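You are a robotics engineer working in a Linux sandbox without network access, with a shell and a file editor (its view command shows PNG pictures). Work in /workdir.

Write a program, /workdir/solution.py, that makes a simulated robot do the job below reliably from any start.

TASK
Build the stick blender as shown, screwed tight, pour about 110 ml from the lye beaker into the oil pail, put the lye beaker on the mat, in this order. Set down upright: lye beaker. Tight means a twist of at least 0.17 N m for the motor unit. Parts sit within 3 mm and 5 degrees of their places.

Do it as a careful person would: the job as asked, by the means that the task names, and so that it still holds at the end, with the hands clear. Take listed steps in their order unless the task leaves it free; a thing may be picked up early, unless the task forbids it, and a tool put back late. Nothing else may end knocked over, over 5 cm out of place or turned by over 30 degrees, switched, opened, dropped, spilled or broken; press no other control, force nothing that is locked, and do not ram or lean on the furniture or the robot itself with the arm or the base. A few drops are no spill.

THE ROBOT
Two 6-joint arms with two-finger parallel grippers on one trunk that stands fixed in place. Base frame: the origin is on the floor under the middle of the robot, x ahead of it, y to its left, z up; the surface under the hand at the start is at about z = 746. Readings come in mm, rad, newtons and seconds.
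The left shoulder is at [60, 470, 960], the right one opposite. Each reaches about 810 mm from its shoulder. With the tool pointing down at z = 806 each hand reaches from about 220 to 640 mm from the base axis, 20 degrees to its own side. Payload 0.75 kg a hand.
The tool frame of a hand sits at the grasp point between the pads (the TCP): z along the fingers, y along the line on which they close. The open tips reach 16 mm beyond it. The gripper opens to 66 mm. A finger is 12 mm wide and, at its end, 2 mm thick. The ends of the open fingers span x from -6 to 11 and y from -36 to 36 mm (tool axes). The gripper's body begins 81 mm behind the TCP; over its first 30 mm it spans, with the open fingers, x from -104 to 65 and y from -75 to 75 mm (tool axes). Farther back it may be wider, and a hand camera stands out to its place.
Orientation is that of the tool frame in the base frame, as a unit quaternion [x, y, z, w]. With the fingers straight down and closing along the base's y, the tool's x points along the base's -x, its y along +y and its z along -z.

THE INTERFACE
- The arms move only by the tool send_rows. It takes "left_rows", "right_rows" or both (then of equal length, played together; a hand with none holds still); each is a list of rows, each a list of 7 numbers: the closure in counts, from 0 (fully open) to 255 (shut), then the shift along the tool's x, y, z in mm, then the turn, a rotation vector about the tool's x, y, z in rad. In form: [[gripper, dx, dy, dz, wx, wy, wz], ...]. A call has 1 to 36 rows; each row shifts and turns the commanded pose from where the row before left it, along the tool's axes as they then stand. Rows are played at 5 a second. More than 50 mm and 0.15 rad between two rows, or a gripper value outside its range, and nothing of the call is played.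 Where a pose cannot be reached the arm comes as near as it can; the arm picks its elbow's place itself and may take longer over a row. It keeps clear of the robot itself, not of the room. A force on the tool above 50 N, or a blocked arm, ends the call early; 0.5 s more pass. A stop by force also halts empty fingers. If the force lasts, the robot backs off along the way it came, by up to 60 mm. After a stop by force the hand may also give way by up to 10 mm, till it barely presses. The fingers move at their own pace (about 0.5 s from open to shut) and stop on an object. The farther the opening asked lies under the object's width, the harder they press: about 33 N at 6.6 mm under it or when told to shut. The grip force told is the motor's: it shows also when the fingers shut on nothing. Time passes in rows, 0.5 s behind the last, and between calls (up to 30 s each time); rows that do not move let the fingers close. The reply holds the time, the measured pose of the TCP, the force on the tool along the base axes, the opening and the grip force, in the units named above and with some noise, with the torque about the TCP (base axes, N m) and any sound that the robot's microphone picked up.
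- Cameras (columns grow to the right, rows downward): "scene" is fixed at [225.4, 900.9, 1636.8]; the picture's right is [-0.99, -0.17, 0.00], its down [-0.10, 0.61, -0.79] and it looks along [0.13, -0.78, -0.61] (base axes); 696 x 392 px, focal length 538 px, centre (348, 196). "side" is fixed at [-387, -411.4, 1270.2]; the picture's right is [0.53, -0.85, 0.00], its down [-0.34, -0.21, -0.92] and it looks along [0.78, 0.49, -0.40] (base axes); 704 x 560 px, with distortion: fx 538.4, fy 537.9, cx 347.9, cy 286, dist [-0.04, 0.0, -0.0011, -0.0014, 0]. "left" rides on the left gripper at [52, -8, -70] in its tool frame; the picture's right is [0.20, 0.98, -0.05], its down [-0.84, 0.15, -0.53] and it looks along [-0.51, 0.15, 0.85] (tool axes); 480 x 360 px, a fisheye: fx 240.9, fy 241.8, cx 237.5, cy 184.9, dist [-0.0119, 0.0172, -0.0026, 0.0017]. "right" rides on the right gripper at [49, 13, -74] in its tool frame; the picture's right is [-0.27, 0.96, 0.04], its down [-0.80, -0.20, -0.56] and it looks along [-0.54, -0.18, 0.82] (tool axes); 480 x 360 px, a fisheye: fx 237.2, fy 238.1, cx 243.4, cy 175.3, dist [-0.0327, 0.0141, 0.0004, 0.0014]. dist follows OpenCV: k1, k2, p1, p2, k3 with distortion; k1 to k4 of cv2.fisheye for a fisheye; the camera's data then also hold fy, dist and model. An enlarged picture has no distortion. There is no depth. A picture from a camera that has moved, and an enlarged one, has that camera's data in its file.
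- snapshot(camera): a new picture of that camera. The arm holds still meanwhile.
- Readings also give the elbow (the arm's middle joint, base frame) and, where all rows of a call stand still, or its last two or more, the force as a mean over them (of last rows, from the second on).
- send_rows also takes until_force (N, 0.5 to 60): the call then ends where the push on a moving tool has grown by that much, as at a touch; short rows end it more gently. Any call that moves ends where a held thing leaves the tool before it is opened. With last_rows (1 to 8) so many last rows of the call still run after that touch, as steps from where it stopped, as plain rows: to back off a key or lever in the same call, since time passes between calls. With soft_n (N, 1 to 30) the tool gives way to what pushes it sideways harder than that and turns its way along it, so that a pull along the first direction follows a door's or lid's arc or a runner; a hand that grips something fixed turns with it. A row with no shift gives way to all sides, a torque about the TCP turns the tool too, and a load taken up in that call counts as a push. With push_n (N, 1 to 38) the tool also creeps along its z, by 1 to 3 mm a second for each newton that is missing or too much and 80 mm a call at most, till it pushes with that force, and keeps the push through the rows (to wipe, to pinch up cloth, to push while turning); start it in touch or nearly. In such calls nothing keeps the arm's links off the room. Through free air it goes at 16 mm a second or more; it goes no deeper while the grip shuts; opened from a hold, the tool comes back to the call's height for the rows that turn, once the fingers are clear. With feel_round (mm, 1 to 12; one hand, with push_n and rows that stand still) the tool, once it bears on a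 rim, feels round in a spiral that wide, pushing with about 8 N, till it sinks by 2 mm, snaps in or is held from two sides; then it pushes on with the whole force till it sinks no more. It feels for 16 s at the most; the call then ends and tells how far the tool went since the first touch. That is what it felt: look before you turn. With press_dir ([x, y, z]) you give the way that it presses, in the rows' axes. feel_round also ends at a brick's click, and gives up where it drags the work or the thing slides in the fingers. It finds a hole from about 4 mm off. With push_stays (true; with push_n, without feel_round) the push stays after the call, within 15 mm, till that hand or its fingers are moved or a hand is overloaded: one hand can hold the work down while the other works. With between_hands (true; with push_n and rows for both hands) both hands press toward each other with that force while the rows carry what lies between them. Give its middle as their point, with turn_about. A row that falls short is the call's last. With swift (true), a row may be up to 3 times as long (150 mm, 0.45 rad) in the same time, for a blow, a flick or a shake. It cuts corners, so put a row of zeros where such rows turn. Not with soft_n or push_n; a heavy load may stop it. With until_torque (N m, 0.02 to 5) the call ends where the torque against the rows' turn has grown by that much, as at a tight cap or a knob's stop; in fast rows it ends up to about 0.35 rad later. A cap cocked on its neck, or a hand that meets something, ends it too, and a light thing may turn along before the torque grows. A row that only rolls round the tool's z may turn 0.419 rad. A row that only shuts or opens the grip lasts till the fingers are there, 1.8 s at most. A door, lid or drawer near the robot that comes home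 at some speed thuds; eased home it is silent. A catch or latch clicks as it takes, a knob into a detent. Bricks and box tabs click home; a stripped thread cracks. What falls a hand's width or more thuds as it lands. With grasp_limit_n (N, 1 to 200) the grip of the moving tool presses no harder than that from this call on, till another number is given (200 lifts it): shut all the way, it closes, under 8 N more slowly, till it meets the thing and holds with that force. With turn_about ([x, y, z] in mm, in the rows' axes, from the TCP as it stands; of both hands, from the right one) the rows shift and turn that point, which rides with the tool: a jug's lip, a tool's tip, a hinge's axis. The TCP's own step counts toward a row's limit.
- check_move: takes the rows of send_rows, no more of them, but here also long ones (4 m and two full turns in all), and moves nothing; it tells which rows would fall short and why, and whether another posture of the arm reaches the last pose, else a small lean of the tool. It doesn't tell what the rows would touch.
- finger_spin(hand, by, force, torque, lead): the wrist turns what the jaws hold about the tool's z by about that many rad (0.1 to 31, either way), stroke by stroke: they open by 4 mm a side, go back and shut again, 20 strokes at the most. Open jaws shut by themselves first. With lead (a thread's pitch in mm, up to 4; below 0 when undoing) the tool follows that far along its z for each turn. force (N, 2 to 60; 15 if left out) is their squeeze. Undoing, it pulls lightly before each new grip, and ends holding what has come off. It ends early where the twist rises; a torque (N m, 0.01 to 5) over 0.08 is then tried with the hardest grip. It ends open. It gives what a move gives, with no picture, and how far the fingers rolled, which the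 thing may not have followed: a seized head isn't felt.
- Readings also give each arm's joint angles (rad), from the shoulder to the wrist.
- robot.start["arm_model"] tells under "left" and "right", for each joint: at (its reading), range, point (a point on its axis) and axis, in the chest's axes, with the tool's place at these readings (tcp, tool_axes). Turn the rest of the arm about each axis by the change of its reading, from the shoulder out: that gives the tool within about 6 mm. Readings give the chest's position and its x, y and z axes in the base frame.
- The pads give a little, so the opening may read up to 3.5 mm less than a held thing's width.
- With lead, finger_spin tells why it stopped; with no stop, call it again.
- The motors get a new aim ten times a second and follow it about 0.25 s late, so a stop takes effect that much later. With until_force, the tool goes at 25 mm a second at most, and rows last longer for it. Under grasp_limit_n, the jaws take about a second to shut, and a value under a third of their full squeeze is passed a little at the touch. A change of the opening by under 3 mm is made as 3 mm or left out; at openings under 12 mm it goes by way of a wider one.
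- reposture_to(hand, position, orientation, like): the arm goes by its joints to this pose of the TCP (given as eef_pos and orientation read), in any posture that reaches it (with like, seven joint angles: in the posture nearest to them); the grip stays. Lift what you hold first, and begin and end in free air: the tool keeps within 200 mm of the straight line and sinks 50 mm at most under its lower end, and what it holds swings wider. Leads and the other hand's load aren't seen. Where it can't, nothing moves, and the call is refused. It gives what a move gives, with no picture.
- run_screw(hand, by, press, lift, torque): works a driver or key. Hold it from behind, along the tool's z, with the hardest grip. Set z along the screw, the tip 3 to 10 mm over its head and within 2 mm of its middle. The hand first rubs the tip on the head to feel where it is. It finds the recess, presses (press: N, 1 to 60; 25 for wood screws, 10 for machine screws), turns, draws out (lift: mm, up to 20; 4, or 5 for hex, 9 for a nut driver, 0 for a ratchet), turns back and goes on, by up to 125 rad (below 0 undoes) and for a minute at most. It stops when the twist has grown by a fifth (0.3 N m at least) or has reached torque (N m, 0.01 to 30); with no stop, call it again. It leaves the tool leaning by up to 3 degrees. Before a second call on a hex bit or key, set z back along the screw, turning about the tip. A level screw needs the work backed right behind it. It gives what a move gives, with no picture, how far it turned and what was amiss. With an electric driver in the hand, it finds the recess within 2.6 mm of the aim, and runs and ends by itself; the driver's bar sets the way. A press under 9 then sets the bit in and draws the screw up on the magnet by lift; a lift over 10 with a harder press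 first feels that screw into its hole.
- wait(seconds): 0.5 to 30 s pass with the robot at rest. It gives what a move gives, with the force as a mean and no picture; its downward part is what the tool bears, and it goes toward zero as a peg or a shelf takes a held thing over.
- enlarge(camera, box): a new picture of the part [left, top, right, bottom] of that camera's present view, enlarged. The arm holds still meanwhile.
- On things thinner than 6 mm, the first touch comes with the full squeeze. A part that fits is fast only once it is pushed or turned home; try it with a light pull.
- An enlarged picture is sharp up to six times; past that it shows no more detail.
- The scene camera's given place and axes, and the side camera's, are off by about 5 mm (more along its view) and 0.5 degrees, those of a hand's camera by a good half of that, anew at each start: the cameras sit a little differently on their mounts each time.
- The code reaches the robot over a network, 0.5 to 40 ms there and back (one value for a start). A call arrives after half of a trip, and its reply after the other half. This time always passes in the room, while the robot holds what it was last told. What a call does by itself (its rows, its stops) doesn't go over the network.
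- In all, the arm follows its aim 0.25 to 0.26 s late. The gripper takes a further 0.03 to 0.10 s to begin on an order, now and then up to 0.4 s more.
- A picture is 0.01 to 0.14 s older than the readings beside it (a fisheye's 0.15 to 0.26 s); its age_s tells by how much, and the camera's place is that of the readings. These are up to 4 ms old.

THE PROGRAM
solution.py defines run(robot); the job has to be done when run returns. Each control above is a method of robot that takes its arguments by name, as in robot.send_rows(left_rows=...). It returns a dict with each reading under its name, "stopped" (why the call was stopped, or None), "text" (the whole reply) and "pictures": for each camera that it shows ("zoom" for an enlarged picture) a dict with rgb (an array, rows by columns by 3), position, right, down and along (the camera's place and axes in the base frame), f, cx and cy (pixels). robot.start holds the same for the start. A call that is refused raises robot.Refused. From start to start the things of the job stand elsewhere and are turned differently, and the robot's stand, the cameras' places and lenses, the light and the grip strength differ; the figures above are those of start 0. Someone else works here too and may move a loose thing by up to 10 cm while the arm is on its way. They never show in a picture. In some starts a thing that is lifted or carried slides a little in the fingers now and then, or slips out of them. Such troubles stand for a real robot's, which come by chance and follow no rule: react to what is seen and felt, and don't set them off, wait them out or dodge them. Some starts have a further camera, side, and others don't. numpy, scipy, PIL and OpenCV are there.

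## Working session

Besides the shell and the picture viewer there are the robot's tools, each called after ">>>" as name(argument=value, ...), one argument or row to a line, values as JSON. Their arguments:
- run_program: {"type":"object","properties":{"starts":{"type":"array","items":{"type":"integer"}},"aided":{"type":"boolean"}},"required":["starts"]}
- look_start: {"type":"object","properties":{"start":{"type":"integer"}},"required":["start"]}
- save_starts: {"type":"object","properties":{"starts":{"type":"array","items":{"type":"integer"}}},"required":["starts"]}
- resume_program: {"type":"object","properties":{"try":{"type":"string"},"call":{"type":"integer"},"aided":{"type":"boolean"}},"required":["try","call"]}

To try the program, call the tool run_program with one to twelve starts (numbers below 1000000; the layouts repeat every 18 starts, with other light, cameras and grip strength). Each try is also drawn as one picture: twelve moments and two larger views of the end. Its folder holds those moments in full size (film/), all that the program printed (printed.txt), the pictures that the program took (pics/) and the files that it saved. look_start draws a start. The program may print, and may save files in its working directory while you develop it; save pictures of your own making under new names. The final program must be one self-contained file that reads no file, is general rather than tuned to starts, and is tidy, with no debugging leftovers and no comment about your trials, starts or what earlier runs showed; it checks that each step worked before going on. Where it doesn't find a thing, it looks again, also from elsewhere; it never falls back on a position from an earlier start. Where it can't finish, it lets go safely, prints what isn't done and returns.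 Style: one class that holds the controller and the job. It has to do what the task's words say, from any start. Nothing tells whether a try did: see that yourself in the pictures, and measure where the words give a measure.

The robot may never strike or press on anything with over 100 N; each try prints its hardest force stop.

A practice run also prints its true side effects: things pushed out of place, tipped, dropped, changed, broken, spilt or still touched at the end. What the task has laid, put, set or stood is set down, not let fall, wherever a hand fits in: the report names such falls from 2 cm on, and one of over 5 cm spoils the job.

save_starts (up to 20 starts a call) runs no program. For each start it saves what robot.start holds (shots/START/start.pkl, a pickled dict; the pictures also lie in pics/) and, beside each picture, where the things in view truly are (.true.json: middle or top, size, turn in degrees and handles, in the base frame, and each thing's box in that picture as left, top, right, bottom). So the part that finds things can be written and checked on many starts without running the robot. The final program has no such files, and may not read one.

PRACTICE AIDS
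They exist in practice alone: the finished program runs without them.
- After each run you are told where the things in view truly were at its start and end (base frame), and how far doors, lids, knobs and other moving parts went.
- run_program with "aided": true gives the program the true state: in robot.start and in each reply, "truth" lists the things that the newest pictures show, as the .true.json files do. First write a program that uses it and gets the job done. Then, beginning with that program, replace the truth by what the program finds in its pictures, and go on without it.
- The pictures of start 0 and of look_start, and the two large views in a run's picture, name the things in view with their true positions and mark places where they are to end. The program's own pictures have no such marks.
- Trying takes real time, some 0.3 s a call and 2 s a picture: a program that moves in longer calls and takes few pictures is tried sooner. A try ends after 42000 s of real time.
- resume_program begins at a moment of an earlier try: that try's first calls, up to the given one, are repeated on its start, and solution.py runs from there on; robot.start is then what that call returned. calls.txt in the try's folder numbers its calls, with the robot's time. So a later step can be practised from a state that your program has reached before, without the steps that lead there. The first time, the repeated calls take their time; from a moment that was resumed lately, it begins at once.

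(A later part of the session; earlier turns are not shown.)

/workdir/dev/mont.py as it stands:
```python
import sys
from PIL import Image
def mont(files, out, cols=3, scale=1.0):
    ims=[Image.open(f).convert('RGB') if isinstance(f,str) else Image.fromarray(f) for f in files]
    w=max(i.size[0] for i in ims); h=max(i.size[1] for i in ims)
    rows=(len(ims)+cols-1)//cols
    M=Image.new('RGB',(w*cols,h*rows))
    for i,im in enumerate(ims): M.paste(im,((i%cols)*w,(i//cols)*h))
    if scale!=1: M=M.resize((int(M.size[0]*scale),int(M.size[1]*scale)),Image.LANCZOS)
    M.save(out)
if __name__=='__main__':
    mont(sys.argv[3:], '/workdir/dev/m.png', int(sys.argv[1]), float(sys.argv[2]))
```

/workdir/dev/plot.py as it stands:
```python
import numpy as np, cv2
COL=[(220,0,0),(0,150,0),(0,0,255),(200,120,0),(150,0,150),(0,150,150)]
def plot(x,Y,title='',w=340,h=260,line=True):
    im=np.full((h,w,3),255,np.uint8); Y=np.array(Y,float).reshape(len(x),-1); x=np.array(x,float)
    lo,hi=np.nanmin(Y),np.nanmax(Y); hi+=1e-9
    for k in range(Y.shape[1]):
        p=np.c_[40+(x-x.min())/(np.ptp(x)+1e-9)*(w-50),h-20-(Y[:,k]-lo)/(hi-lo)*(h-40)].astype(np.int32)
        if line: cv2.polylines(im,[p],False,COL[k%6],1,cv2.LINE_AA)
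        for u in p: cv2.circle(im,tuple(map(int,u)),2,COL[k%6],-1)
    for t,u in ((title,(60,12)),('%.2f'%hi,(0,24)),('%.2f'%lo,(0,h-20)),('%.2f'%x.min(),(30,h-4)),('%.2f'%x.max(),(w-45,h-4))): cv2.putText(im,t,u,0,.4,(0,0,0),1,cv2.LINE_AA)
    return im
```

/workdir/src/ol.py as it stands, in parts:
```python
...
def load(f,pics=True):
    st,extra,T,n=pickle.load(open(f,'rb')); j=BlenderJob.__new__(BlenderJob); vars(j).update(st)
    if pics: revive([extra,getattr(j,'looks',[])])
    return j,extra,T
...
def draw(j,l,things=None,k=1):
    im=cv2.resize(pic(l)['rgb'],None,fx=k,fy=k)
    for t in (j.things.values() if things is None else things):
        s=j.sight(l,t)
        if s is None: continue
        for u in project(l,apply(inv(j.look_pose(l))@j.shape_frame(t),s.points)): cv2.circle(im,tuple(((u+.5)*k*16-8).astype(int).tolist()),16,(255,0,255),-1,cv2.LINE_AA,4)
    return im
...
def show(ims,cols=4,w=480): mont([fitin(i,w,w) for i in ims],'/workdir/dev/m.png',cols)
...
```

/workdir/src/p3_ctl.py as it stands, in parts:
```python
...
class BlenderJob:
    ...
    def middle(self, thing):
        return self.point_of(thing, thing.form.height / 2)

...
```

```bash
cd /workdir/src && cat p5_job.py hooks.py ol.py build.sh
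```

```text
    # ------------------------------------------------------------------------- taking and releasing

    @staticmethod
    def grasp(thing, height, pitch, roll=0.0):
        """The tool's pose in a thing's frame when the pads hold it at a height of its axis."""
        return shift(UP * height * thing.scale.value) @ heading(0.0, pitch, roll) @ shift(-PAD)

    @staticmethod
    def drawn_back(tools, distance, rise=1.0):
        """Tool poses moved back from a grasp, and upward."""
        return shift(distance * unit(rise * UP - tools[..., :3, Z])) @ tools

    @staticmethod
    def open_gap(thing):
        return min(OPENING, HANDLING[thing.name].width + 24) if thing.name != "shaft" else OPENING

    def rate_picks(self, arm, thing, grasp, bends=(1, -1)):
        """Cost and joints of taking a thing with a grasp, for each spin about its axis."""
        tools = self.pose(thing) @ turn(Z, SPINS) @ grasp
        paths = [self.drawn_back(tools, distance) for distance in (APPROACH, APPROACH / 2, 0)] + [shift(UP * LIFT) @ tools]
        costs, q = self.rate_paths(arm, np.stack(paths, 1), bends, gap=self.open_gap(thing), touching=[thing.name])
        return costs + 4 * abs(tools[:, Z, Y]), q

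    def seat_of(self, thing):
        """Where a part's foot goes: over what it goes onto, at its height in the jig."""
        handling = HANDLING[thing.name]
        below = self.things[handling.onto]
        return self.point_of(below, below.form.height) * [1, 1, 0] + UP * self.point_of(self.things["jig"], handling.seat)

    def rate_seatings(self, arm, thing, grasp):
        """Cost and joints of lowering a part into its seat and drawing back, for each spin about its axis."""
        handling = HANDLING[thing.name]
        tools = shift(self.seat_of(thing)) @ turn(Z, SPINS) @ grasp
        above = (handling.entry - handling.seat) * thing.scale.value + HOVER
        paths = [shift(UP * above * share) @ tools for share in (1, 0.5, 0)] + [self.drawn_back(tools, APPROACH, 0.3)]
        costs, q = self.rate_paths(arm, np.stack(paths, 1), gap=self.open_gap(thing), touching=self.stack(), cargo=(thing, inv(grasp)))
        if thing.name == "motor":  # it is best set on where a long clockwise stroke begins
            costs = costs + 0.15 * (STROKE - stroke_lengths(costs, q[:, 2]))
        return costs, q

    def stack(self):
        """The jig and the parts that are in it."""
        return [name for name in KIT if not self.things[name].loose]

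    def choose_grasp(self, thing):
        """The arm, grasp, spin and approach posture that serve best for both taking and seating a part."""
        handling, options = HANDLING[thing.name], []
        for arm, (rank, pitch), roll in itertools.product(self.arms.values(), enumerate(handling.pitches), (0, np.pi)):
            grasp = self.grasp(thing, handling.grip, pitch, roll)
            costs, q = self.rate_picks(arm, thing, grasp)
            if costs.min() < np.inf:
                cost = costs.min() + self.rate_seatings(arm, thing, grasp)[0].min() + 0.1 * rank + 0.5 * roll
                options.append(Record(cost=cost, arm=arm, grasp=grasp, spin=SPINS[costs.argmin()], posture=q[costs.argmin(), 0]))
        if not options:
            raise RuntimeError(f"no hand can take the {thing.name}")
        return min(options, key=lambda option: option.cost)

    def close_on(self, arm, width):
        """Shuts the fingers gently on something; tells whether it is as thick as expected."""
        for gap in (width + 8, width + 2, width - 3, 0):
            if gap < arm.gap - 3:
                self.set_gap(arm, gap)
        self.pause()
        return abs(arm.gap + 1.5 - width) < 4

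    def let_go(self, arm, gap=OPENING, rise=0.3):
        """Opens the fingers and draws the hand back."""
        arm.held, arm.load = None, 0.0
        tool = self.tool(arm)
        self.line(arm, tool, NO_FORCE)
        self.set_gap(arm, min(gap, arm.gap + 7))
        self.set_gap(arm, gap)
        self.line(arm, self.drawn_back(tool, APPROACH, rise), stride=10)

    def pick(self, thing, choose):
        """Takes a thing from the table, with the grasp that choose gives, and lifts it. Gives that choice."""
        handling = HANDLING[thing.name]
        for _ in range(5):
            choice = choose(thing)
            arm = choice.arm
            self.park(self.other(arm))
            self.set_gap(arm, self.open_gap(thing))
            self.travel(arm, self.raised(arm, choice.posture))
            if not self.still_in_place(arm, thing, 330):
                continue
            self.go(arm, choice.posture)
            if not self.still_in_place(arm, thing, 230):
                continue
            self.settle(arm, self.drawn_back(self.pose(thing) @ turn(Z, choice.spin) @ choice.grasp, APPROACH - 12), within=1.5)
            pose = self.pose(thing) @ turn(Z, choice.spin)
            self.line(arm, pose @ choice.grasp, stride=8)
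            self.settle(arm, pose @ choice.grasp, within=0.8)
            hold = inv(self.tool(arm)) @ pose
            if self.close_on(arm, handling.width * thing.scale.value[0]):
                self.put(thing, hold, HELD, arm)
                arm.held, arm.load, thing.home = thing, handling.weight, pose
                self.line(arm, shift(UP * LIFT) @ pose @ choice.grasp, stride=8)
                return choice
            self.let_go(arm, self.open_gap(thing), rise=1)
        raise RuntimeError(f"the {thing.name} could not be taken")

    # ------------------------------------------------------------------------------------- building

    def upright_tool(self, thing, foot):
        """The tool pose nearest to the present one in which a held thing stands upright with its foot at a point."""
        pose = self.pose(thing)
        upright = shift(foot) @ turn(Z, np.arctan2(-pose[X, Y], pose[Y, Y]))
        return upright @ inv(pose) @ self.tool(thing.holder)

    def lower(self, arm, goal, stride=3.0):
        """Lowers the tool to a pose till it is borne up. Gives how far above that pose it has stopped."""
        height = self.tool(arm)[Z, 3] - goal[Z, 3]
        while True:
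            height -= max(stride, min(8, height / 5))
            self.line(arm, shift(UP * height) @ goal, NO_FORCE)
            above = self.tool(arm)[Z, 3] - goal[Z, 3]
            if above - height > 4.5 + max(height, 0) / 30 or height < -9:
                return above

    def bear_down(self, arm, goal, force):
        """Presses straight down with a force, staying over the goal."""
        self.line(arm, shift(UP * (self.tool(arm)[Z, 3] - goal[Z, 3] - (force > 0))) @ goal, -UP * force)

    def click_home(self, arm, goal):
        """Presses harder and harder till a click is heard; tells whether one was."""
        for force in (10, 16, 21, 25, 29, 33, 37):
            if "snap" in self.heard or self.tool(arm)[Z, 3] < goal[Z, 3] - 4:
                break
            self.bear_down(arm, goal, force)
        self.bear_down(arm, goal, force / 2)
        self.bear_down(arm, goal, 0)
        return "snap" in self.heard

    def measure_held(self, thing):
        """Looks at a held part and at the stack under it from all sides, and fits them."""
        size = thing.form.height * thing.scale.value[0]
        looks = self.glance(self.middle(thing) - UP * 30, size + 100, self.arms.values())
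        if self.find_in_hand(thing, looks) < 0.3 * thing.clarity:
            raise RuntimeError(f"the {thing.name} is not seen in the hand")
        self.fit(looks, [thing] + [self.things[name] for name in self.stack()], [2, 1.5, 1, 0.7, 0.5, 0.5])

    def set_on(self, arm, thing):
        """Carries a held part over its seat, lines it up by sight and lowers it as far as it goes by itself."""
        handling, scale = HANDLING[thing.name], thing.scale.value[0]
        costs, q = self.rate_seatings(arm, thing, inv(thing.pose))
        if costs.min() == np.inf:
            raise RuntimeError(f"the {thing.name} cannot be brought to its seat")
        self.travel(arm, q[costs.argmin(), 0])
        arm.sweep = list(q[costs.argmin(), ::-1])
        seat, clear = self.seat_of(thing), (handling.entry - handling.seat) * scale
        self.watch(self.other(arm), seat + np.column_stack(grid([-35, 35], [-35, 35], [0, clear, clear + 40])), (0.15, 0.7))
        arm.sweep = []
        for attempt in range(6):
            self.measure_held(thing)
            aside = (attempt > 1) * 1.2 * np.array([np.cos(attempt * np.pi / 2), np.sin(attempt * np.pi / 2), 0])
            goal = self.upright_tool(thing, self.seat_of(thing) + aside)
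            if norm(step_between(self.tool(arm), goal)[3:]) > 0.04:
                self.line(arm, shift(UP * (clear + HOVER)) @ goal)
                self.measure_held(thing)
                goal = self.upright_tool(thing, self.seat_of(thing) + aside)
            self.settle(arm, shift(UP * (clear + 5)) @ goal, place(inv(self.tool(arm)) @ self.pose(thing)))
            self.heard = ""
            if self.lower(arm, goal) < handling.rests * scale + 2:
                return goal
            self.line(arm, shift(UP * (clear + HOVER)) @ goal, stride=8)
        raise RuntimeError(f"the {thing.name} does not go into its seat")

    def note_seated(self, thing):
        self.put(thing, shift(self.seat_of(thing)), SEATED)
        thing.loose = False

    def seating_error(self, thing):
        """Looks at the stack; gives how far a part's foot and top are from where they belong."""
        looks = self.glance(self.middle(thing) - UP * 20, thing.form.height + 90, self.arms.values())
        shares = dict(zip(self.stack(), self.fit(looks, [self.things[name] for name in self.stack()], [3, 2, 1.5, 1, 0.7, 0.5])))
        return self.point_of(thing, 0) - self.seat_of(thing), shares[thing.name]

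    def mount(self, thing):
        arm = self.pick(thing, self.choose_grasp).arm
        goal = self.set_on(arm, thing)
        if thing.name in ("coupling", "battery") and not self.click_home(arm, goal):
            raise RuntimeError(f"the {thing.name} does not click home")
        if thing.name == "motor":
            self.screw_on(arm, thing)
        self.note_seated(thing)
        self.let_go(arm, self.open_gap(thing))
        self.seating_error(thing)
        self.park(self.other(arm))
        self.park(arm)

    def steady_shaft(self, arm):
        """Takes hold of the shaft's tube, so that it does not turn along; tells whether the hand reaches it."""
        shaft = self.things["shaft"]
        spins, pitches, heights = grid(SPINS, (0.1, 0.25, 0.4), (60, 78))
        tools = np.array([self.pose(shaft) @ turn(Z, spin) @ self.grasp(shaft, height, pitch)
                          for spin, pitch, height in zip(spins, pitches, heights)])
        paths = np.stack([self.drawn_back(tools, distance, 0) for distance in (APPROACH, APPROACH / 2, 0)], 1)
        costs, q = self.rate_paths(arm, paths, gap=50, touching=["shaft", "rod"])
        if costs.min() == np.inf:
            return False
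        self.set_gap(arm, 50)
        self.travel(arm, q[costs.argmin(), 0])
        self.line(arm, tools[costs.argmin()], stride=8)
        self.settle(arm, tools[costs.argmin()])
        self.close_on(arm, HANDLING["shaft"].width * shaft.scale.value[0])
        return True

    def screw_on(self, arm, motor):
        """Turns the motor clockwise, stroke by stroke, till the twist rises."""
        helper, tool = self.other(arm), self.tool(arm)
        axis = shift(self.seat_of(motor))
        self.note_seated(motor)
        arm.held, arm.load = None, 0.0
        tools = axis @ turn(Z, SPINS) @ inv(axis) @ tool
        self.park(helper)
        costs, q = self.rate_paths(arm, np.stack([tools, self.drawn_back(tools, APPROACH, 0.3)], 1), [np.sign(arm.q[4])],
                                   gap=OPENING, touching=self.stack())
        costs[0] = 0
        steps = max(2, stroke_lengths(costs, q[:, 0])[0])
        arm.sweep = list(q[-np.arange(0, steps + 1), 0])
        steadied = self.steady_shaft(helper)
        arm.sweep = []
        force, turned, twists, rises = (10 if steadied else 24), 0.0, [[] for _ in range(steps)], []
        width = HANDLING["motor"].width * motor.scale.value[0]

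        def swung(first, last):
            level = shift(UP * (self.tool(arm)[Z, 3] - tool[Z, 3]))
            return level @ axis @ turn(Z, -SPINS[1] * np.linspace(first, last, 2 * abs(last - first) + 1)[1:]) @ inv(axis) @ tool

        for step in itertools.cycle(range(steps)):
            if step == 0 and turned:
                self.bear_down(arm, self.tool(arm), 0)
                self.set_gap(arm, OPENING)
                self.follow(arm, self.path_through(arm, swung(steps, 0)))
                self.settle(arm, tool, within=0.7)
                self.close_on(arm, width)
            self.follow(arm, self.path_through(arm, swung(step, step + 1)), -UP * force)
            turned += SPINS[1]
            rises.append(arm.twist - np.median(twists[step]) if twists[step] else 0.0)
            twists[step].append(arm.twist)
            self.trace(turned, rises[-1])
            if turned > np.radians(430):
                break
        self.bear_down(arm, self.tool(arm), 0)
        if steadied:
            self.let_go(helper, 50, rise=0)

    def trace(self, *values):
        pass

    def run(self):
        if not self.things:
            self.survey()
        for name in KIT[1:]:
            if self.things[name].loose:
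                self.mount(self.things[name])


def run(robot):
    BlenderJob(robot).run()

# ================================================================ development hooks (not part of the program)
import pickle as _pickle, time as _time, os as _os, io as _io, traceback as _tb
np.set_printoptions(precision=2, suppress=True, linewidth=200)
cv2.setNumThreads(1)
DEV = Record(n=0, pics=0, f=None, t0=_time.time(), truth={}, calls=[], dumps=0)
def say(*a): print(DEV.n, '%4.0fs' % (_time.time() - DEV.t0), *a, file=DEV.f, flush=True)
class _P(_pickle.Pickler):
    def reducer_override(s, o):
        if isinstance(o, Record) and hasattr(o, 'fields'): return Record, (), {k: v for k, v in vars(o).items() if k not in ('colours', 'fields')}
        return NotImplemented
def dump(job, label, *extra):
    DEV.dumps += 1; name = '%03d_%s.pkl' % (DEV.dumps, label); _os.makedirs('st', exist_ok=True)
    _P(open('st/' + name, 'wb')).dump(({k: v for k, v in vars(job).items() if k != 'robot'}, extra, dict(DEV.truth), DEV.n)); return name
_call = BlenderJob.call
def _call2(self, control, **kw):
    r = _call(self, control, **kw); DEV.n += 1
    for t in r.get('truth') or []: DEV.truth[t['name']] = dict(t, n=DEV.n)
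    DEV.calls.append((DEV.n, control, {k: v for k, v in r.items() if k not in ('pictures', 'text')}, {h: (a.q, a.aim) for h, a in self.arms.items()}))
    extra = [l for l in r['text'].split('\n') if not l.startswith(('t:', 'left_', 'right_', 'chest', 'left joints', 'right joints', 'taken', 'stops so far')) and 'times; it has' not in l]
    if r['stopped'] or extra: say('   !!', control, r['stopped'], extra)
    return r
BlenderJob.call = _call2
_look = BlenderJob.look
def _look2(self, *a):
    L = _look(self, *a)
    for l in L: l.file = (_os.getcwd(), DEV.pics); DEV.pics += 1
    return L
BlenderJob.look = _look2
NAMES = {'rod': 'beater rod', 'shaft': 'blender shaft', 'coupling': 'drive coupling', 'motor': 'motor unit', 'battery': 'battery pack', 'beaker': 'lye beaker', 'pail': 'oil pail', 'mat': 'mat'}
def _tr(job, t):
    T = DEV.truth.get(NAMES.get(t.name)); R = job.pose(t)
    s = '%s %s tilt %.1f' % (t.name, job.middle(t).round(1), np.degrees(np.arccos(min(1, R[2, 2]))))
    if T and hasattr(job, 'gauge'):
        c = T.get('centre', T.get('top')); w = np.polyval(job.gauge[0], c[0] + 1j * c[1])
        s += ' | true-est %s tilt %s yaw %s%s' % ((np.array([w.real, w.imag, c[2] - job.gauge[1]]) - job.middle(t)).round(1), T.get('tilt'), T['yaw'], ' OLD' * (T['n'] < DEV.n - 5))
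    return s
def _wrap(name, post=None, pre=None, save=False):
    f = getattr(BlenderJob, name, None)
    if f is None: return
    def g(self, *a, **k):
        if save: d = dump(self, name, *a)
        if pre: say(name, pre(self, *a), d if save else '')
        r = f(self, *a, **k)
        if post:
            s = post(self, r, *a)
            if s: say(' ', name, s, d[:3] if save else '')
        return r
    setattr(BlenderJob, name, g)
def _surveyed(j, r):
    N = [n for n in NAMES if NAMES[n] in DEV.truth]
    if N:
        A = np.array([j.middle(j.things[n])[:2] for n in N]) @ [1, 1j]; B = np.array([DEV.truth[NAMES[n]].get('centre', DEV.truth[NAMES[n]].get('top'))[:2] for n in N]) @ [1, 1j]
        ok = abs(A - B) < 25; j.gauge = np.polyfit(B[ok], A[ok], 1), DEV.truth['oil pail']['foot_top_z'][0]; say('survey errors', abs(np.polyval(j.gauge[0], B) - A).round(1))
    return 'scale %.3f jig %s clarity %s' % (j.kit_scale.value[0], j.middle(j.things['jig'])[:2].round(), np.array([t.clarity for t in j.things.values()]))
_wrap('survey', _surveyed)
_wrap('mount', pre=lambda j, t: '=========== ' + t.name, save=True)
_wrap('pour_lye', pre=lambda j: '===========', save=True)
_wrap('choose_grasp', lambda j, c, t: '%s cost %.2f pitch %.2f q %s' % (c.arm.name, c.cost, np.arcsin(-c.grasp[2, 2]), c.posture))
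_wrap('presence', lambda j, r, t, L, u=0: '%s %.2f/%.2f n=%d' % (t.name, r, t.clarity, len(L)) if len(L) < 12 and (not u or r < .7 * t.clarity) else None, save=True)
_wrap('still_in_place', lambda j, r, a, t, w: _tr(j, t) if w < 300 or not r else None)
_wrap('find_again', lambda j, r, a, t: _tr(j, t))
_wrap('find', lambda j, r, t, L, a: None if len(L) > 30 and r else '%s %s' % (t.name, r), save=True)
_wrap('close_on', lambda j, r, a, w: '%s gap %.1f of %.1f' % (r, a.gap, w) if not r or abs(a.gap + 1.5 - w) > 1 else None)
_wrap('find_in_hand', lambda j, r, t, L: '%.2f n=%d pad at %s' % (r, len(L), apply(inv(t.pose), PAD[None])[0].round(1)), save=True)
_wrap('measure_held', lambda j, r, t, *a: _tr(j, t))
_wrap('lower', lambda j, r, *a: '%.1f' % r)
_wrap('click_home', lambda j, r, a, g: '%s %.1f' % (r, j.tool(a)[2, 3] - g[2, 3]))
_wrap('seating_error', lambda j, r, t: '%s %.2f %s' % (r[0], r[1], _tr(j, t)))
_wrap('steady_shaft', lambda j, r, a: '%s %s' % (r, a.q))
_wrap('screw_on', pre=lambda j, *a: '', save=True)
_settle = BlenderJob.settle
def _settle2(self, arm, goal, *a, **k):
    n = DEV.n; _settle(self, arm, goal, *a, **k)
    if DEV.n - n > 7: say('  settle took', DEV.n - n, step_between(goal, self.tool(arm)), arm.q)
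BlenderJob.settle = _settle2
def _trace(self, turned, rise):
    s = ''
    if DEV.truth and (round(np.degrees(turned)) % 50 == 0 or turned > 5.6):
        self.look(self.cameras['scene'], self.middle(self.things['motor']), 500); m, h = DEV.truth['motor unit'], DEV.truth['blender shaft']
        s = 'motor %s shaft %s rel %s dz %s tilt %s %s' % (m['yaw'], h['yaw'], (m['yaw'] - h['yaw']) % 360, m['centre'][2] - h['centre'][2], m['tilt'], 'OLD' * (h['n'] < DEV.n))
    print('%.0f %.2f' % (np.degrees(turned), rise), *('%.2f' % a.twist for a in self.arms.values()), s, file=open('screw.txt', 'a'))
BlenderJob.trace = _trace
def run(robot):
    DEV.f = open('log.txt', 'w'); DEV.t0 = _time.time()
    for t in robot.start.get('truth') or []: DEV.truth[t['name']] = dict(t, n=0)
    if robot.start.get('t', 1) > 0:
        job = BlenderJob.__new__(BlenderJob); st, _, DEV.truth, DEV.n = _pickle.load(open(open('/workdir/src/resume.txt').read().strip(), 'rb')); vars(job).update(st, robot=robot)
    else: job = BlenderJob(robot)
    try: job.run()
    except BaseException: say(''.join(_tb.format_exc().splitlines(True)[-9:]))
    finally: dump(job, 'end'); _pickle.dump(DEV.calls, open('calls.pkl', 'wb')); say('end cpu %.0f' % _time.process_time())
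"""offline helpers"""
import os; os.environ['OMP_NUM_THREADS']=os.environ['OPENBLAS_NUM_THREADS']='1'
import sys,pickle,glob,json,time,functools; sys.path.insert(0,'/workdir/dev')
from PIL import Image
from main import *
from mont import mont
from plot import plot
cv2.setNumThreads(1); np.set_printoptions(precision=2,suppress=True,linewidth=200)
NAMES={'rod':'beater rod','shaft':'blender shaft','coupling':'drive coupling','motor':'motor unit','battery':'battery pack','beaker':'lye beaker','pail':'oil pail','mat':'mat'}
@functools.lru_cache(None)
def zooms(d): return sorted(glob.glob(d+'/pics/*zoom.png'),key=lambda f:int(os.path.basename(f).split('_')[0]))
def pic(l):
    f=zooms(l.file[0])[l.file[1]]; d=json.load(open(f[:-3]+'json')); d['rgb']=np.array(Image.open(f).convert('RGB')); return d
def revive(o,seen=None):
    if isinstance(o,(list,tuple)): [revive(x) for x in o]
    elif isinstance(o,dict): [revive(x) for x in o.values()]
    elif isinstance(o,Record) and hasattr(o,'file') and not hasattr(o,'fields'): vars(o).update(vars(develop(pic(o))))
def load(f,pics=True):
    st,extra,T,n=pickle.load(open(f,'rb')); j=BlenderJob.__new__(BlenderJob); vars(j).update(st)
    if pics: revive([extra,getattr(j,'looks',[])])
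    return j,extra,T
def survey_of(s): return load(glob.glob(f'/workdir/runs/02[56]_start{s}/st/*end.pkl')[0])
def draw(j,l,things=None,k=1):
    im=cv2.resize(pic(l)['rgb'],None,fx=k,fy=k)
    for t in (j.things.values() if things is None else things):
        s=j.sight(l,t)
        if s is None: continue
        for u in project(l,apply(inv(j.look_pose(l))@j.shape_frame(t),s.points)): cv2.circle(im,tuple(((u+.5)*k*16-8).astype(int).tolist()),16,(255,0,255),-1,cv2.LINE_AA,4)
    return im
def fitin(im,w=480,h=480):
    k=min(w/im.shape[1],h/im.shape[0]); return cv2.resize(im,None,fx=k,fy=k,interpolation=cv2.INTER_AREA)
def show(ims,cols=4,w=480): mont([fitin(i,w,w) for i in ims],'/workdir/dev/m.png',cols)
def crop(j,l,t,w=200,over=False,pad=1.25):
    seen=inv(j.look_pose(l))@j.shape_frame(t); m=apply(seen,UP[None]*t.form.height/2)[0]; d=unit(m); up=seen[:3,2] if abs(unit(seen[:3,2])@d)<.999 else seen[:3,0]; r=unit(np.cross(d,up)); dn=np.cross(d,r)
    e=np.hypot(t.form.radius,t.form.height/2)*pad; a=np.linspace(-e,e,w); P=m+a[None,:,None]*r+a[:,None,None]*dn
    im=cv2.remap(pic(l)['rgb'],np.ascontiguousarray(project(l,P),np.float32),None,cv2.INTER_CUBIC)
    s=j.sight(l,t)
    if over and s:
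        Y=apply(seen,s.points); Y=Y/(Y@d)[:,None]*norm(m)
        for u in (np.c_[Y@r,Y@dn]/e+1)/2*(w-1): cv2.circle(im,tuple((u*16).astype(int).tolist()),12,(255,0,255),-1,cv2.LINE_AA,4)
    return im
def rings(j,t,L,zs,rf,far=False):
    a=np.linspace(0,2*np.pi,48,endpoint=False); S=0; W=0
    for l in L:
        if not j.sight(l,t): continue
        cam=j.look_pose(l); fr=j.shape_frame(t); seen=inv(cam)@fr; z,b=grid(zs,a); r=rf(z); Q=np.c_[r*np.cos(b),r*np.sin(b),z]; P=apply(seen,Q)
        n=edge_normals(l,P,np.c_[-np.sin(b),np.cos(b),0*b]@seen[:3,:3].T); u=project(l,P); ok=in_frame(l,u)&~hides(t.form,Q,place(inv(seen)))
        S=S+(edge_support(l,u,n,.5)*ok).reshape(len(zs),-1).sum(1); W=W+ok.reshape(len(zs),-1).sum(1)
    return np.convolve(S/(W+20),np.ones(5)/5,'same')
cd /workdir/src; cat p1_geo.py p2_vis.py p3_ctl.py p4_see.py p5_job.py > main.py; cat main.py hooks.py $1 > ../solution.py
```

```bash
cd /workdir/runs && cat 027_start32/log.txt; cat 027_start32/screw.txt
```

```text
91  122s survey errors [0.2 0.2 0.4 0.4 0.2 0.4 0.2 0.4]
91  122s   survey scale 0.941 jig [454. 243.] clarity [0.65 0.65 0.8  0.5  0.56 0.6  0.44 0.62 0.57 0.56] 
91  122s mount =========== rod 020_mount.pkl
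91  122s   choose_grasp left cost 0.25 pitch 0.90 q [-0.65 -0.12  2.35  0.44  1.36 -2.47] 
97  142s   presence rod 0.50/0.62 n=3 024
102  145s   presence rod 0.51/0.62 n=3 029
102  145s   still_in_place rod [262.8 453.9  68.7] tilt 0.0 | true-est [ 1.4 -0.5  0.3] tilt 0 yaw 175.0 
127  178s   find_in_hand 0.55 n=4 pad at [ -3.4  -0.5 111.1] 031
127  178s   measure_held rod [454.8 242.8 109.8] tilt 0.5 | true-est [-0.4 -0.5  1.2] tilt 0 yaw -30.0 
138  190s   lower -1.2 
147  196s   seating_error [ 0.31 -0.28  0.22] 0.68 rod [453.8 242.9  91.6] tilt 0.3 | true-est [-0.4 -0.5  0.4] tilt 0 yaw -30.0 
151  204s mount =========== shaft 032_mount.pkl
151  204s   choose_grasp left cost 0.51 pitch 0.60 q [ 0.82  0.18  2.43  1.77 -1.07 -0.65] 
156  210s   presence shaft 0.57/0.56 n=2 033
161  213s   presence shaft 0.55/0.56 n=3 037
161  213s   still_in_place shaft [400.5 526.8  65.9] tilt 0.0 | true-est [-0.8 -2.2  0.1] tilt 0 yaw 83.0 
181  236s   find_in_hand 0.44 n=4 pad at [ 0.8 -0.4 63.3] 041
181  237s   measure_held shaft [453.7 244.5 242.1] tilt 0.5 | true-est [-0.3 -1.2  0.9] tilt 0 yaw 63.0 
210  274s   lower 0.3 
219  280s   seating_error [-0.5  -0.17  0.12] 0.64 shaft [453.8 242.2  81.2] tilt 0.2 | true-est [-0.3 -0.9  0.8] tilt 0 yaw 63.0 
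223  286s    !! send_rows None ["left hand out of reach, approached as far as the arm can: row 6 (row 6: the arm can't take that pose from this posture; short by 19.0 mm and 0.087 rad)"]
225  292s mount =========== coupling 042_mount.pkl
225  293s   choose_grasp left cost 1.03 pitch 0.90 q [-0.49  0.2   2.4  -2.42 -1.    0.63] 
231  298s   presence coupling 0.56/0.57 n=3 045
236  302s   presence coupling 0.61/0.57 n=3 048
236  302s   still_in_place coupling [325.  481.5   9.4] tilt 0.0 | true-est [-0.  -1.1  0.6] tilt 0 yaw -30.0 
261  329s   find_in_hand 0.42 n=4 pad at [ 5.1  1.1 12.2] 049
261  329s   measure_held coupling [454.5 243.8 185.1] tilt 1.8 | true-est [-0.1 -2.4 -0.1] tilt 0 yaw -72.0 
272  345s   settle took 11 [-0.22 -0.75 -0.2   0.   -0.   -0.  ] [-0.77  0.33  1.68 -2.52 -1.2   1.35]
276  351s   lower 7.7 
280  355s    !! send_rows None ['heard: snap']
282  358s   click_home True 1.0 
291  364s   seating_error [0.07 0.69 0.92] 0.53 coupling [453.6 243.5 161.9] tilt 0.5 | true-est [-0.2 -1.1  0.1] tilt 2 yaw -73.0 
293  370s mount =========== motor 050_mount.pkl
293  370s   choose_grasp left cost 1.25 pitch 0.05 q [-0.49 -0.05  2.44 -0.11  0.67 -2.68] 
299  375s   presence motor 0.62/0.60 n=3 051
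304  379s   presence motor 0.59/0.60 n=3 053
304  379s   still_in_place motor [290.2 325.8  25.4] tilt 90.0 | true-est [ 1.3 -0.1  0.6] tilt 90 yaw -55.0 
325  406s   find_in_hand 0.52 n=4 pad at [ 0.7  0.6 65.3] 055
325  406s   measure_held motor [453.3 243.4 244.7] tilt 0.5 | true-est [ 0.1 -2.1  1.3] tilt 0 yaw -175.0 
336  417s   lower 3.7 
336  417s screw_on  056_screw_on.pkl
337  423s   steady_shaft False [-0.   -0.44  1.74 -0.01  1.31 -0.  ] 
361  447s   close_on True gap 50.4 of 50.8 
384  469s   close_on True gap 50.4 of 50.8 
408  493s   close_on True gap 50.4 of 50.8 
436  524s   close_on True gap 50.4 of 50.8 
469  554s   seating_error [0.01 0.49 0.73] 0.63 motor [453.5 243.2 195.1] tilt 0.1 | true-est [-1.1 -0.9 -0.1] tilt 0 yaw 110.0 
472  558s mount =========== battery 057_mount.pkl
472  558s   choose_grasp left cost 0.32 pitch 0.60 q [ 0.49  0.32  2.4   1.72 -1.05 -0.51] 
477  562s   presence battery 0.50/0.44 n=2 058
482  565s   presence battery 0.47/0.44 n=3 059
482  565s   still_in_place battery [406.3 415.7  22.6] tilt 0.0 | true-est [-1.3 -0.9  0.4] tilt 0 yaw 110.0 
503  587s   find_in_hand 0.54 n=4 pad at [ 0.3 -0.1 27.5] 060
503  587s   measure_held battery [457.7 243.7 295.5] tilt 0.8 | true-est [ 0.7 -1.3  0.5] tilt 1 yaw 90.0 
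512  597s   lower 1.2 
514  600s    !! send_rows None ['heard: snap']
516  602s   click_home True 0.5 
525  609s   seating_error [-0.08  0.01  0.58] 0.66 battery [452.6 243.2 267.9] tilt 0.1 | true-est [-0.2 -0.8  0.1] tilt 0 yaw 90.0 
527  616s end cpu 46
10 0.00 0.29 0.03 
20 0.00 0.30 0.05 
30 0.00 0.19 0.06 
40 0.00 0.22 0.03 
50 0.00 0.24 0.00 motor 136.0 shaft 61.0 rel 75.0 dz 117.0 tilt 0 
60 0.00 0.28 0.05 
70 0.00 0.36 0.03 
80 0.00 0.43 0.04 
90 0.00 0.43 0.05 
100 0.04 0.27 0.03 motor 86.0 shaft 61.0 rel 25.0 dz 116.0 tilt 0 
110 -0.06 0.24 0.05 
120 -0.02 0.17 0.08 
130 -0.03 0.19 0.06 
140 0.00 0.25 0.05 
150 0.05 0.28 0.04 motor 37.0 shaft 61.0 rel 336.0 dz 116.0 tilt 0 
160 0.06 0.42 0.05 
170 -0.01 0.42 0.05 
180 0.02 0.45 0.07 
190 0.03 0.34 0.03 
200 0.06 0.27 0.03 motor -12.0 shaft 60.0 rel 288.0 dz 115.0 tilt 0 
210 0.08 0.26 0.01 
220 -0.04 0.17 0.03 
230 -0.05 0.20 0.03 
240 0.01 0.32 0.06 
250 0.00 0.33 0.00 motor -62.0 shaft 59.0 rel 239.0 dz 115.0 tilt 0 
260 0.03 0.45 0.03 
270 -0.02 0.42 0.05 
280 0.00 0.33 0.06 
290 -0.06 0.24 0.05 
300 0.06 0.27 0.04 motor -111.0 shaft 59.0 rel 190.0 dz 114.0 tilt 1 
310 0.01 0.20 0.00 
320 0.00 0.25 0.05 
330 0.01 0.29 0.04 motor -141.0 shaft 59.0 rel 160.0 dz 114.0 tilt 0 
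340 0.03 0.41 0.05 motor -150.0 shaft 59.0 rel 151.0 dz 114.0 tilt 0 
350 0.00 0.47 0.06 motor -160.0 shaft 59.0 rel 141.0 dz 114.0 tilt 0 
360 0.14 0.52 0.02 motor -171.0 shaft 59.0 rel 130.0 dz 114.0 tilt 0 
370 0.11 0.36 0.01 motor 179.0 shaft 59.0 rel 120.0 dz 114.0 tilt 1 
380 0.52 0.45 0.05 motor 170.0 shaft 57.0 rel 113.0 dz 114.0 tilt 1 
390 0.47 0.34 0.07 motor 160.0 shaft 48.0 rel 112.0 dz 114.0 tilt 1 
400 0.40 0.32 0.04 motor 150.0 shaft 37.0 rel 113.0 dz 114.0 tilt 1 
410 0.52 0.53 0.03 motor 140.0 shaft 28.0 rel 112.0 dz 114.0 tilt 0 
420 0.48 0.44 0.06 motor 130.0 shaft 18.0 rel 112.0 dz 114.0 tilt 0 
430 0.48 0.60 0.04 motor 121.0 shaft 8.0 rel 113.0 dz 113.0 tilt 0 
440 0.50 0.65 0.04 motor 110.0 shaft -2.0 rel 112.0 dz 113.0 tilt 0 
```

```bash
cd /workdir/runs && cat 027_start23/log.txt; echo; cat 027_start26/log.txt; echo; head -30 027_start19/log.txt
```

```text
91  115s survey errors [ 1.9  3.2  2.2 12.   2.5  1.2  1.4  0.5]
91  115s   survey scale 1.045 jig [443.  74.] clarity [0.67 0.65 0.78 0.67 0.58 0.57 0.54 0.51 0.66 0.38] 
91  115s mount =========== rod 020_mount.pkl
91  115s   choose_grasp left cost 0.32 pitch 0.90 q [-0.32  0.74  1.01 -0.65  1.37  1.59] 
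97  133s   presence rod 0.57/0.51 n=3 024
102  136s   presence rod 0.59/0.51 n=3 028
102  136s   still_in_place rod [551.  161.3  76.3] tilt 0.0 | true-est [-2.1 -0.1 -0.3] tilt 0 yaw 12.0 
123  162s   find_in_hand 0.46 n=4 pad at [  0.4   0.  122.4] 029
123  162s   measure_held rod [440.4  73.4 121.2] tilt 0.3 | true-est [-1.2 -0.5  1.8] tilt 0 yaw 132.0 
134  172s   lower -2.1 
143  179s   seating_error [ 0.05 -0.46  0.11] 0.69 rod [442.8  73.6 101.3] tilt 0.0 | true-est [-1.5 -0.6 -0.3] tilt 0 yaw 130.0 
146  186s mount =========== shaft 030_mount.pkl
146  186s   choose_grasp left cost 0.59 pitch 0.60 q [ 0.42  0.36  2.09  2.3  -1.33 -0.63] 
152  191s   presence shaft 0.58/0.58 n=3 031
157  194s   presence shaft 0.52/0.58 n=3 033
157  194s   still_in_place shaft [382.4 416.9  73.1] tilt 0.0 | true-est [-4.  -1.3 -0.1] tilt 0 yaw 173.0 
176  217s   find_in_hand 0.44 n=4 pad at [ 1.6 -0.5 69.4] 035
176  217s   measure_held shaft [444.2  74.3 269.9] tilt 0.4 | true-est [-1.9 -1.3  0.1] tilt 0 yaw -107.0 
206  252s   lower 0.7 
215  258s   seating_error [-0.03  0.01 -0.04] 0.69 shaft [443.1  74.   89.9] tilt 0.1 | true-est [-1.8 -1.   0.1] tilt 0 yaw -108.0 
220  267s mount =========== coupling 036_mount.pkl
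220  267s   choose_grasp left cost 0.66 pitch 1.10 q [-0.92  0.87  1.05 -0.28  1.61  2.47] 
226  273s   presence coupling 0.58/0.66 n=3 038
231  276s   presence coupling 0.58/0.66 n=3 040
231  276s   still_in_place coupling [291.4  56.6  10.4] tilt 0.0 | true-est [-2.  -2.1 -0.4] tilt 0 yaw -41.0 
254  302s   find_in_hand 0.66 n=4 pad at [-0.6 -0.3 14. ] 041
254  302s   measure_held coupling [443.3  72.2 205.8] tilt 1.2 | true-est [-2.  -0.3 -0.8] tilt 1 yaw 30.0 
261  310s   lower 7.4 
268  319s    !! send_rows None ['heard: snap']
270  321s   click_home True 0.9 
279  328s   seating_error [-0.19  0.01  0.58] 0.61 coupling [442.5  74.  179.4] tilt 0.0 | true-est [-2.2 -0.1 -1.4] tilt 0 yaw 26.0 
281  333s mount =========== motor 042_mount.pkl
281  333s   choose_grasp left cost 1.29 pitch 0.50 q [-0.57  0.59  1.56 -0.39  1.34 -0.8 ] 
287  338s   presence motor 0.50/0.57 n=3 043
292  341s   presence motor 0.48/0.57 n=3 045
292  341s   still_in_place motor [343.3 171.9  28.2] tilt 90.0 | true-est [10.7  4.7 -0.2] tilt 90 yaw 25.0 
308  362s   find_in_hand 0.48 n=4 pad at [ 1.7  0.1 55.8] 047
308  362s   measure_held motor [439.8  72.3 284.6] tilt 0.2 | true-est [-1.5 -1.4  0.4] tilt 180 yaw -150.0 
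319  374s   lower 28.0 
325  379s   find_in_hand 0.52 n=4 pad at [ 1.2  0.1 55.7] 048
325  379s   measure_held motor [443.3  73.4 269.6] tilt 0.2 | true-est [-2.1 -1.4  0.4] tilt 180 yaw -150.0 
331  385s   lower 28.4 
337  390s   find_in_hand 0.55 n=4 pad at [ 0.8  0.2 55.6] 049
337  390s   measure_held motor [443.2  73.5 271.4] tilt 0.2 | true-est [-1.9 -0.5 -0.4] tilt 180 yaw -151.0 
345  399s   lower 28.1 
351  403s   find_in_hand 0.54 n=4 pad at [ 1.1  0.2 55.6] 050
351  403s   measure_held motor [441.5  74.  270.3] tilt 0.1 | true-est [-2.2 -1.1 -0.3] tilt 180 yaw -151.0 
359  412s   lower 27.8 
365  417s   find_in_hand 0.55 n=4 pad at [ 1.1  0.1 55.7] 051
365  417s   measure_held motor [443.   73.7 269.9] tilt 0.1 | true-est [-1.7 -0.7  0.1] tilt 180 yaw -151.0 
373  427s   lower 27.8 
379  431s   find_in_hand 0.51 n=4 pad at [ 0.9  0.  55.8] 052
379  431s   measure_held motor [443.6  73.8 267.8] tilt 0.6 | true-est [-1.4 -0.8  0.2] tilt 179 yaw -151.0 
385  439s   lower 28.4 
386  441s     self.mount(self.things[name])
    ~~~~~~~~~~^^^^^^^^^^^^^^^^^^^
  File "solution.py", line 1383, in g
    r = f(self, *a, **k)
  File "solution.py", line 1259, in mount
    goal = self.set_on(arm, thing)
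  File "solution.py", line 1245, in set_on
    raise RuntimeError(f"the {thing.name} does not go into its seat")
RuntimeError: the motor does not go into its seat

386  441s end cpu 46

29   19s   File "solution.py", line 792, in tour
    self.travel(arm, stations.pop(norm((stations - arm.q) * JOINT_LEVERS, axis=1).argmin()))
    ~~~~~~~~~~~^^^^^^^^^^^^^^^^^^^^^^^^^^^^^^^^^^^^^^^^^^^^^^^^^^^^^^^^^^^^^^^^^^^^^^^^^^^^^
  File "solution.py", line 709, in travel
    self.go(arm, self.raised(arm, goal))
    ~~~~~~~^^^^^^^^^^^^^^^^^^^^^^^^^^^^^
  File "solution.py", line 695, in go
    raise RuntimeError(f"the {arm.name} arm does not get where it is sent")
RuntimeError: the left arm does not get where it is sent

29   19s end cpu 1

90  115s survey errors [0.5 0.3 0.7 0.5 0.4 0.6 0.5 0.3]
90  115s   survey scale 0.922 jig [473. -16.] clarity [0.72 0.67 0.7  0.56 0.64 0.6  0.63 0.62 0.67 0.27] 
90  115s mount =========== rod 020_mount.pkl
90  116s   choose_grasp left cost 0.27 pitch 0.90 q [-1.1   0.42  1.64  0.6   1.36 -2.04] 
96  133s   presence rod 0.59/0.62 n=3 023
101  136s   presence rod 0.62/0.62 n=3 027
101  136s   still_in_place rod [368.2 165.7  67.3] tilt 0.0 | true-est [ 0.5 -1.2 -0.3] tilt 0 yaw -54.0 
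120  161s   find_in_hand 0.46 n=4 pad at [  7.3  -0.1 130.3] 029
120  161s   measure_held rod [470.3 -12.4  78.7] tilt 2.8 | true-est [-1.1 -2.5 29.3] tilt 2 yaw 176.0 
126  166s   find_in_hand 0.39 n=4 pad at [  2.    0.3 114.8] 030
126  166s   measure_held rod [474.1 -13.1 131.3] tilt 9.2 | true-est [-1.  -7.8  8.7] tilt 4 yaw 176.0 
134  175s   lower -5.2 
143  181s   seating_error [ 0.74 -1.16 -0.34] 0.06 rod [473.9 -17.1  89.1] tilt 0.0 | true-est [ -6.6  73.2 -69.1] tilt 105 yaw -173.0 
147  188s mount =========== shaft 031_mount.pkl
147  188s   choose_grasp left cost 0.50 pitch 0.60 q [-0.14  0.57  1.74  1.69 -0.8  -1.04] 
152  193s   presence shaft 0.62/0.64 n=2 032
157  196s   presence shaft 0.61/0.64 n=3 034
157  196s   still_in_place shaft [558.3 208.6  64.6] tilt 0.0 | true-est [-1.4  0.3 -0.6] tilt 0 yaw 136.0 
180  221s   find_in_hand 0.33 n=4 pad at [ 3.4 -0.3 64.8] 036
180  221s   measure_held shaft [472.4 -16.6 237.2] tilt 0.4 | true-est [-0.3 -1.2 -0.2] tilt 0 yaw 115.0 
201  247s   lower 22.9 
207  254s   find_in_hand 0.42 n=4 pad at [ 1.1  0.5 63.6] 037
207  254s   measure_held shaft [472.4 -19.3 243.3] tilt 0.4 | true-est [-0.3 -0.6 -0.3] tilt 0 yaw 114.0 
229  281s   lower 22.2 
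235  288s   find_in_hand 0.43 n=4 pad at [ 0.8  0.8 63.6] 038
235  288s   measure_held shaft [473.3 -17.9 237.6] tilt 0.5 | true-est [-0.1 -1.  -0.6] tilt 0 yaw 114.0 
255  313s   lower 21.3 
261  320s   find_in_hand 0.41 n=4 pad at [ 0.8  0.8 63.5] 039
261  320s   measure_held shaft [472.7 -16.9 236.4] tilt 0.3 | true-est [-0.6 -0.9 -0.4] tilt 0 yaw 114.0 
281  345s   lower 21.3 
```

```bash
cd /workdir/src && rm -f ../dev/m.png && cat > t.py <<'E'
from ol import *
ims=[]
for k in ('029','030'):
    j,(t,L),T=load(f'/workdir/runs/027_start19/st/{k}_find_in_hand.pkl')
    print([l.camera.name for l in L], T['beater rod'], j.table.value, j.middle(t))
    ims+=[draw(j,l,[t]) for l in L]
show(ims,4,480)
E
python t.py; python - <<'E'
import pickle,numpy as np
np.set_printoptions(precision=3,suppress=True,linewidth=200)
C=pickle.load(open('/workdir/runs/027_start26/calls.pkl','rb'))
for c in C[-9:]: print(c[0],c[1],c[3]['left'])
E
```

```text
['scene', 'right', 'left', 'side'] {'name': 'beater rod', 'centre': [463.0, -17.0, 843.0], 'size': [30.0, 30.0, 135.0], 'yaw': 176.0, 'tilt': 2, 'foot_top_z': [775.0, 911.0], 'n': 120} [734.09] [470.78 -15.67 106.31]
['scene', 'right', 'left', 'side'] {'name': 'beater rod', 'centre': [467.0, -23.0, 875.0], 'size': [30.0, 30.0, 135.0], 'yaw': 176.0, 'tilt': 4, 'foot_top_z': [807.0, 944.0], 'n': 126} [734.09] [474.27 -16.52 110.91]
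21 send_rows (array([-0.852, -0.143,  1.492,  0.176,  1.464,  1.148]), array([-0.851, -0.15 ,  1.496,  0.175,  1.459,  1.16 ]))
22 wait (array([-0.852, -0.143,  1.492,  0.176,  1.464,  1.148]), array([-0.851, -0.15 ,  1.496,  0.175,  1.459,  1.16 ]))
23 enlarge (array([-0.852, -0.143,  1.492,  0.176,  1.464,  1.148]), array([-0.851, -0.15 ,  1.496,  0.175,  1.459,  1.16 ]))
24 enlarge (array([-0.852, -0.143,  1.492,  0.176,  1.464,  1.148]), array([-0.851, -0.15 ,  1.496,  0.175,  1.459,  1.16 ]))
25 enlarge (array([-0.852, -0.143,  1.492,  0.176,  1.464,  1.148]), array([-0.851, -0.15 ,  1.496,  0.175,  1.459,  1.16 ]))
26 send_rows (array([-0.721,  0.559,  0.726, -0.028,  1.883,  0.136]), array([-0.716,  0.524,  0.785, -0.028,  1.85 ,  0.138]))
27 send_rows (array([-0.726,  0.559,  0.724, -0.026,  1.876,  0.143]), array([-0.727,  0.486,  0.794, -0.023,  1.841,  0.155]))
28 send_rows (array([-0.726,  0.548,  0.75 , -0.026,  1.857,  0.147]), array([-0.727,  0.479,  0.801, -0.022,  1.834,  0.154]))
29 send_rows (array([-0.729,  0.537,  0.761, -0.021,  1.85 ,  0.136]), array([-0.727,  0.473,  0.808, -0.021,  1.829,  0.141]))
```

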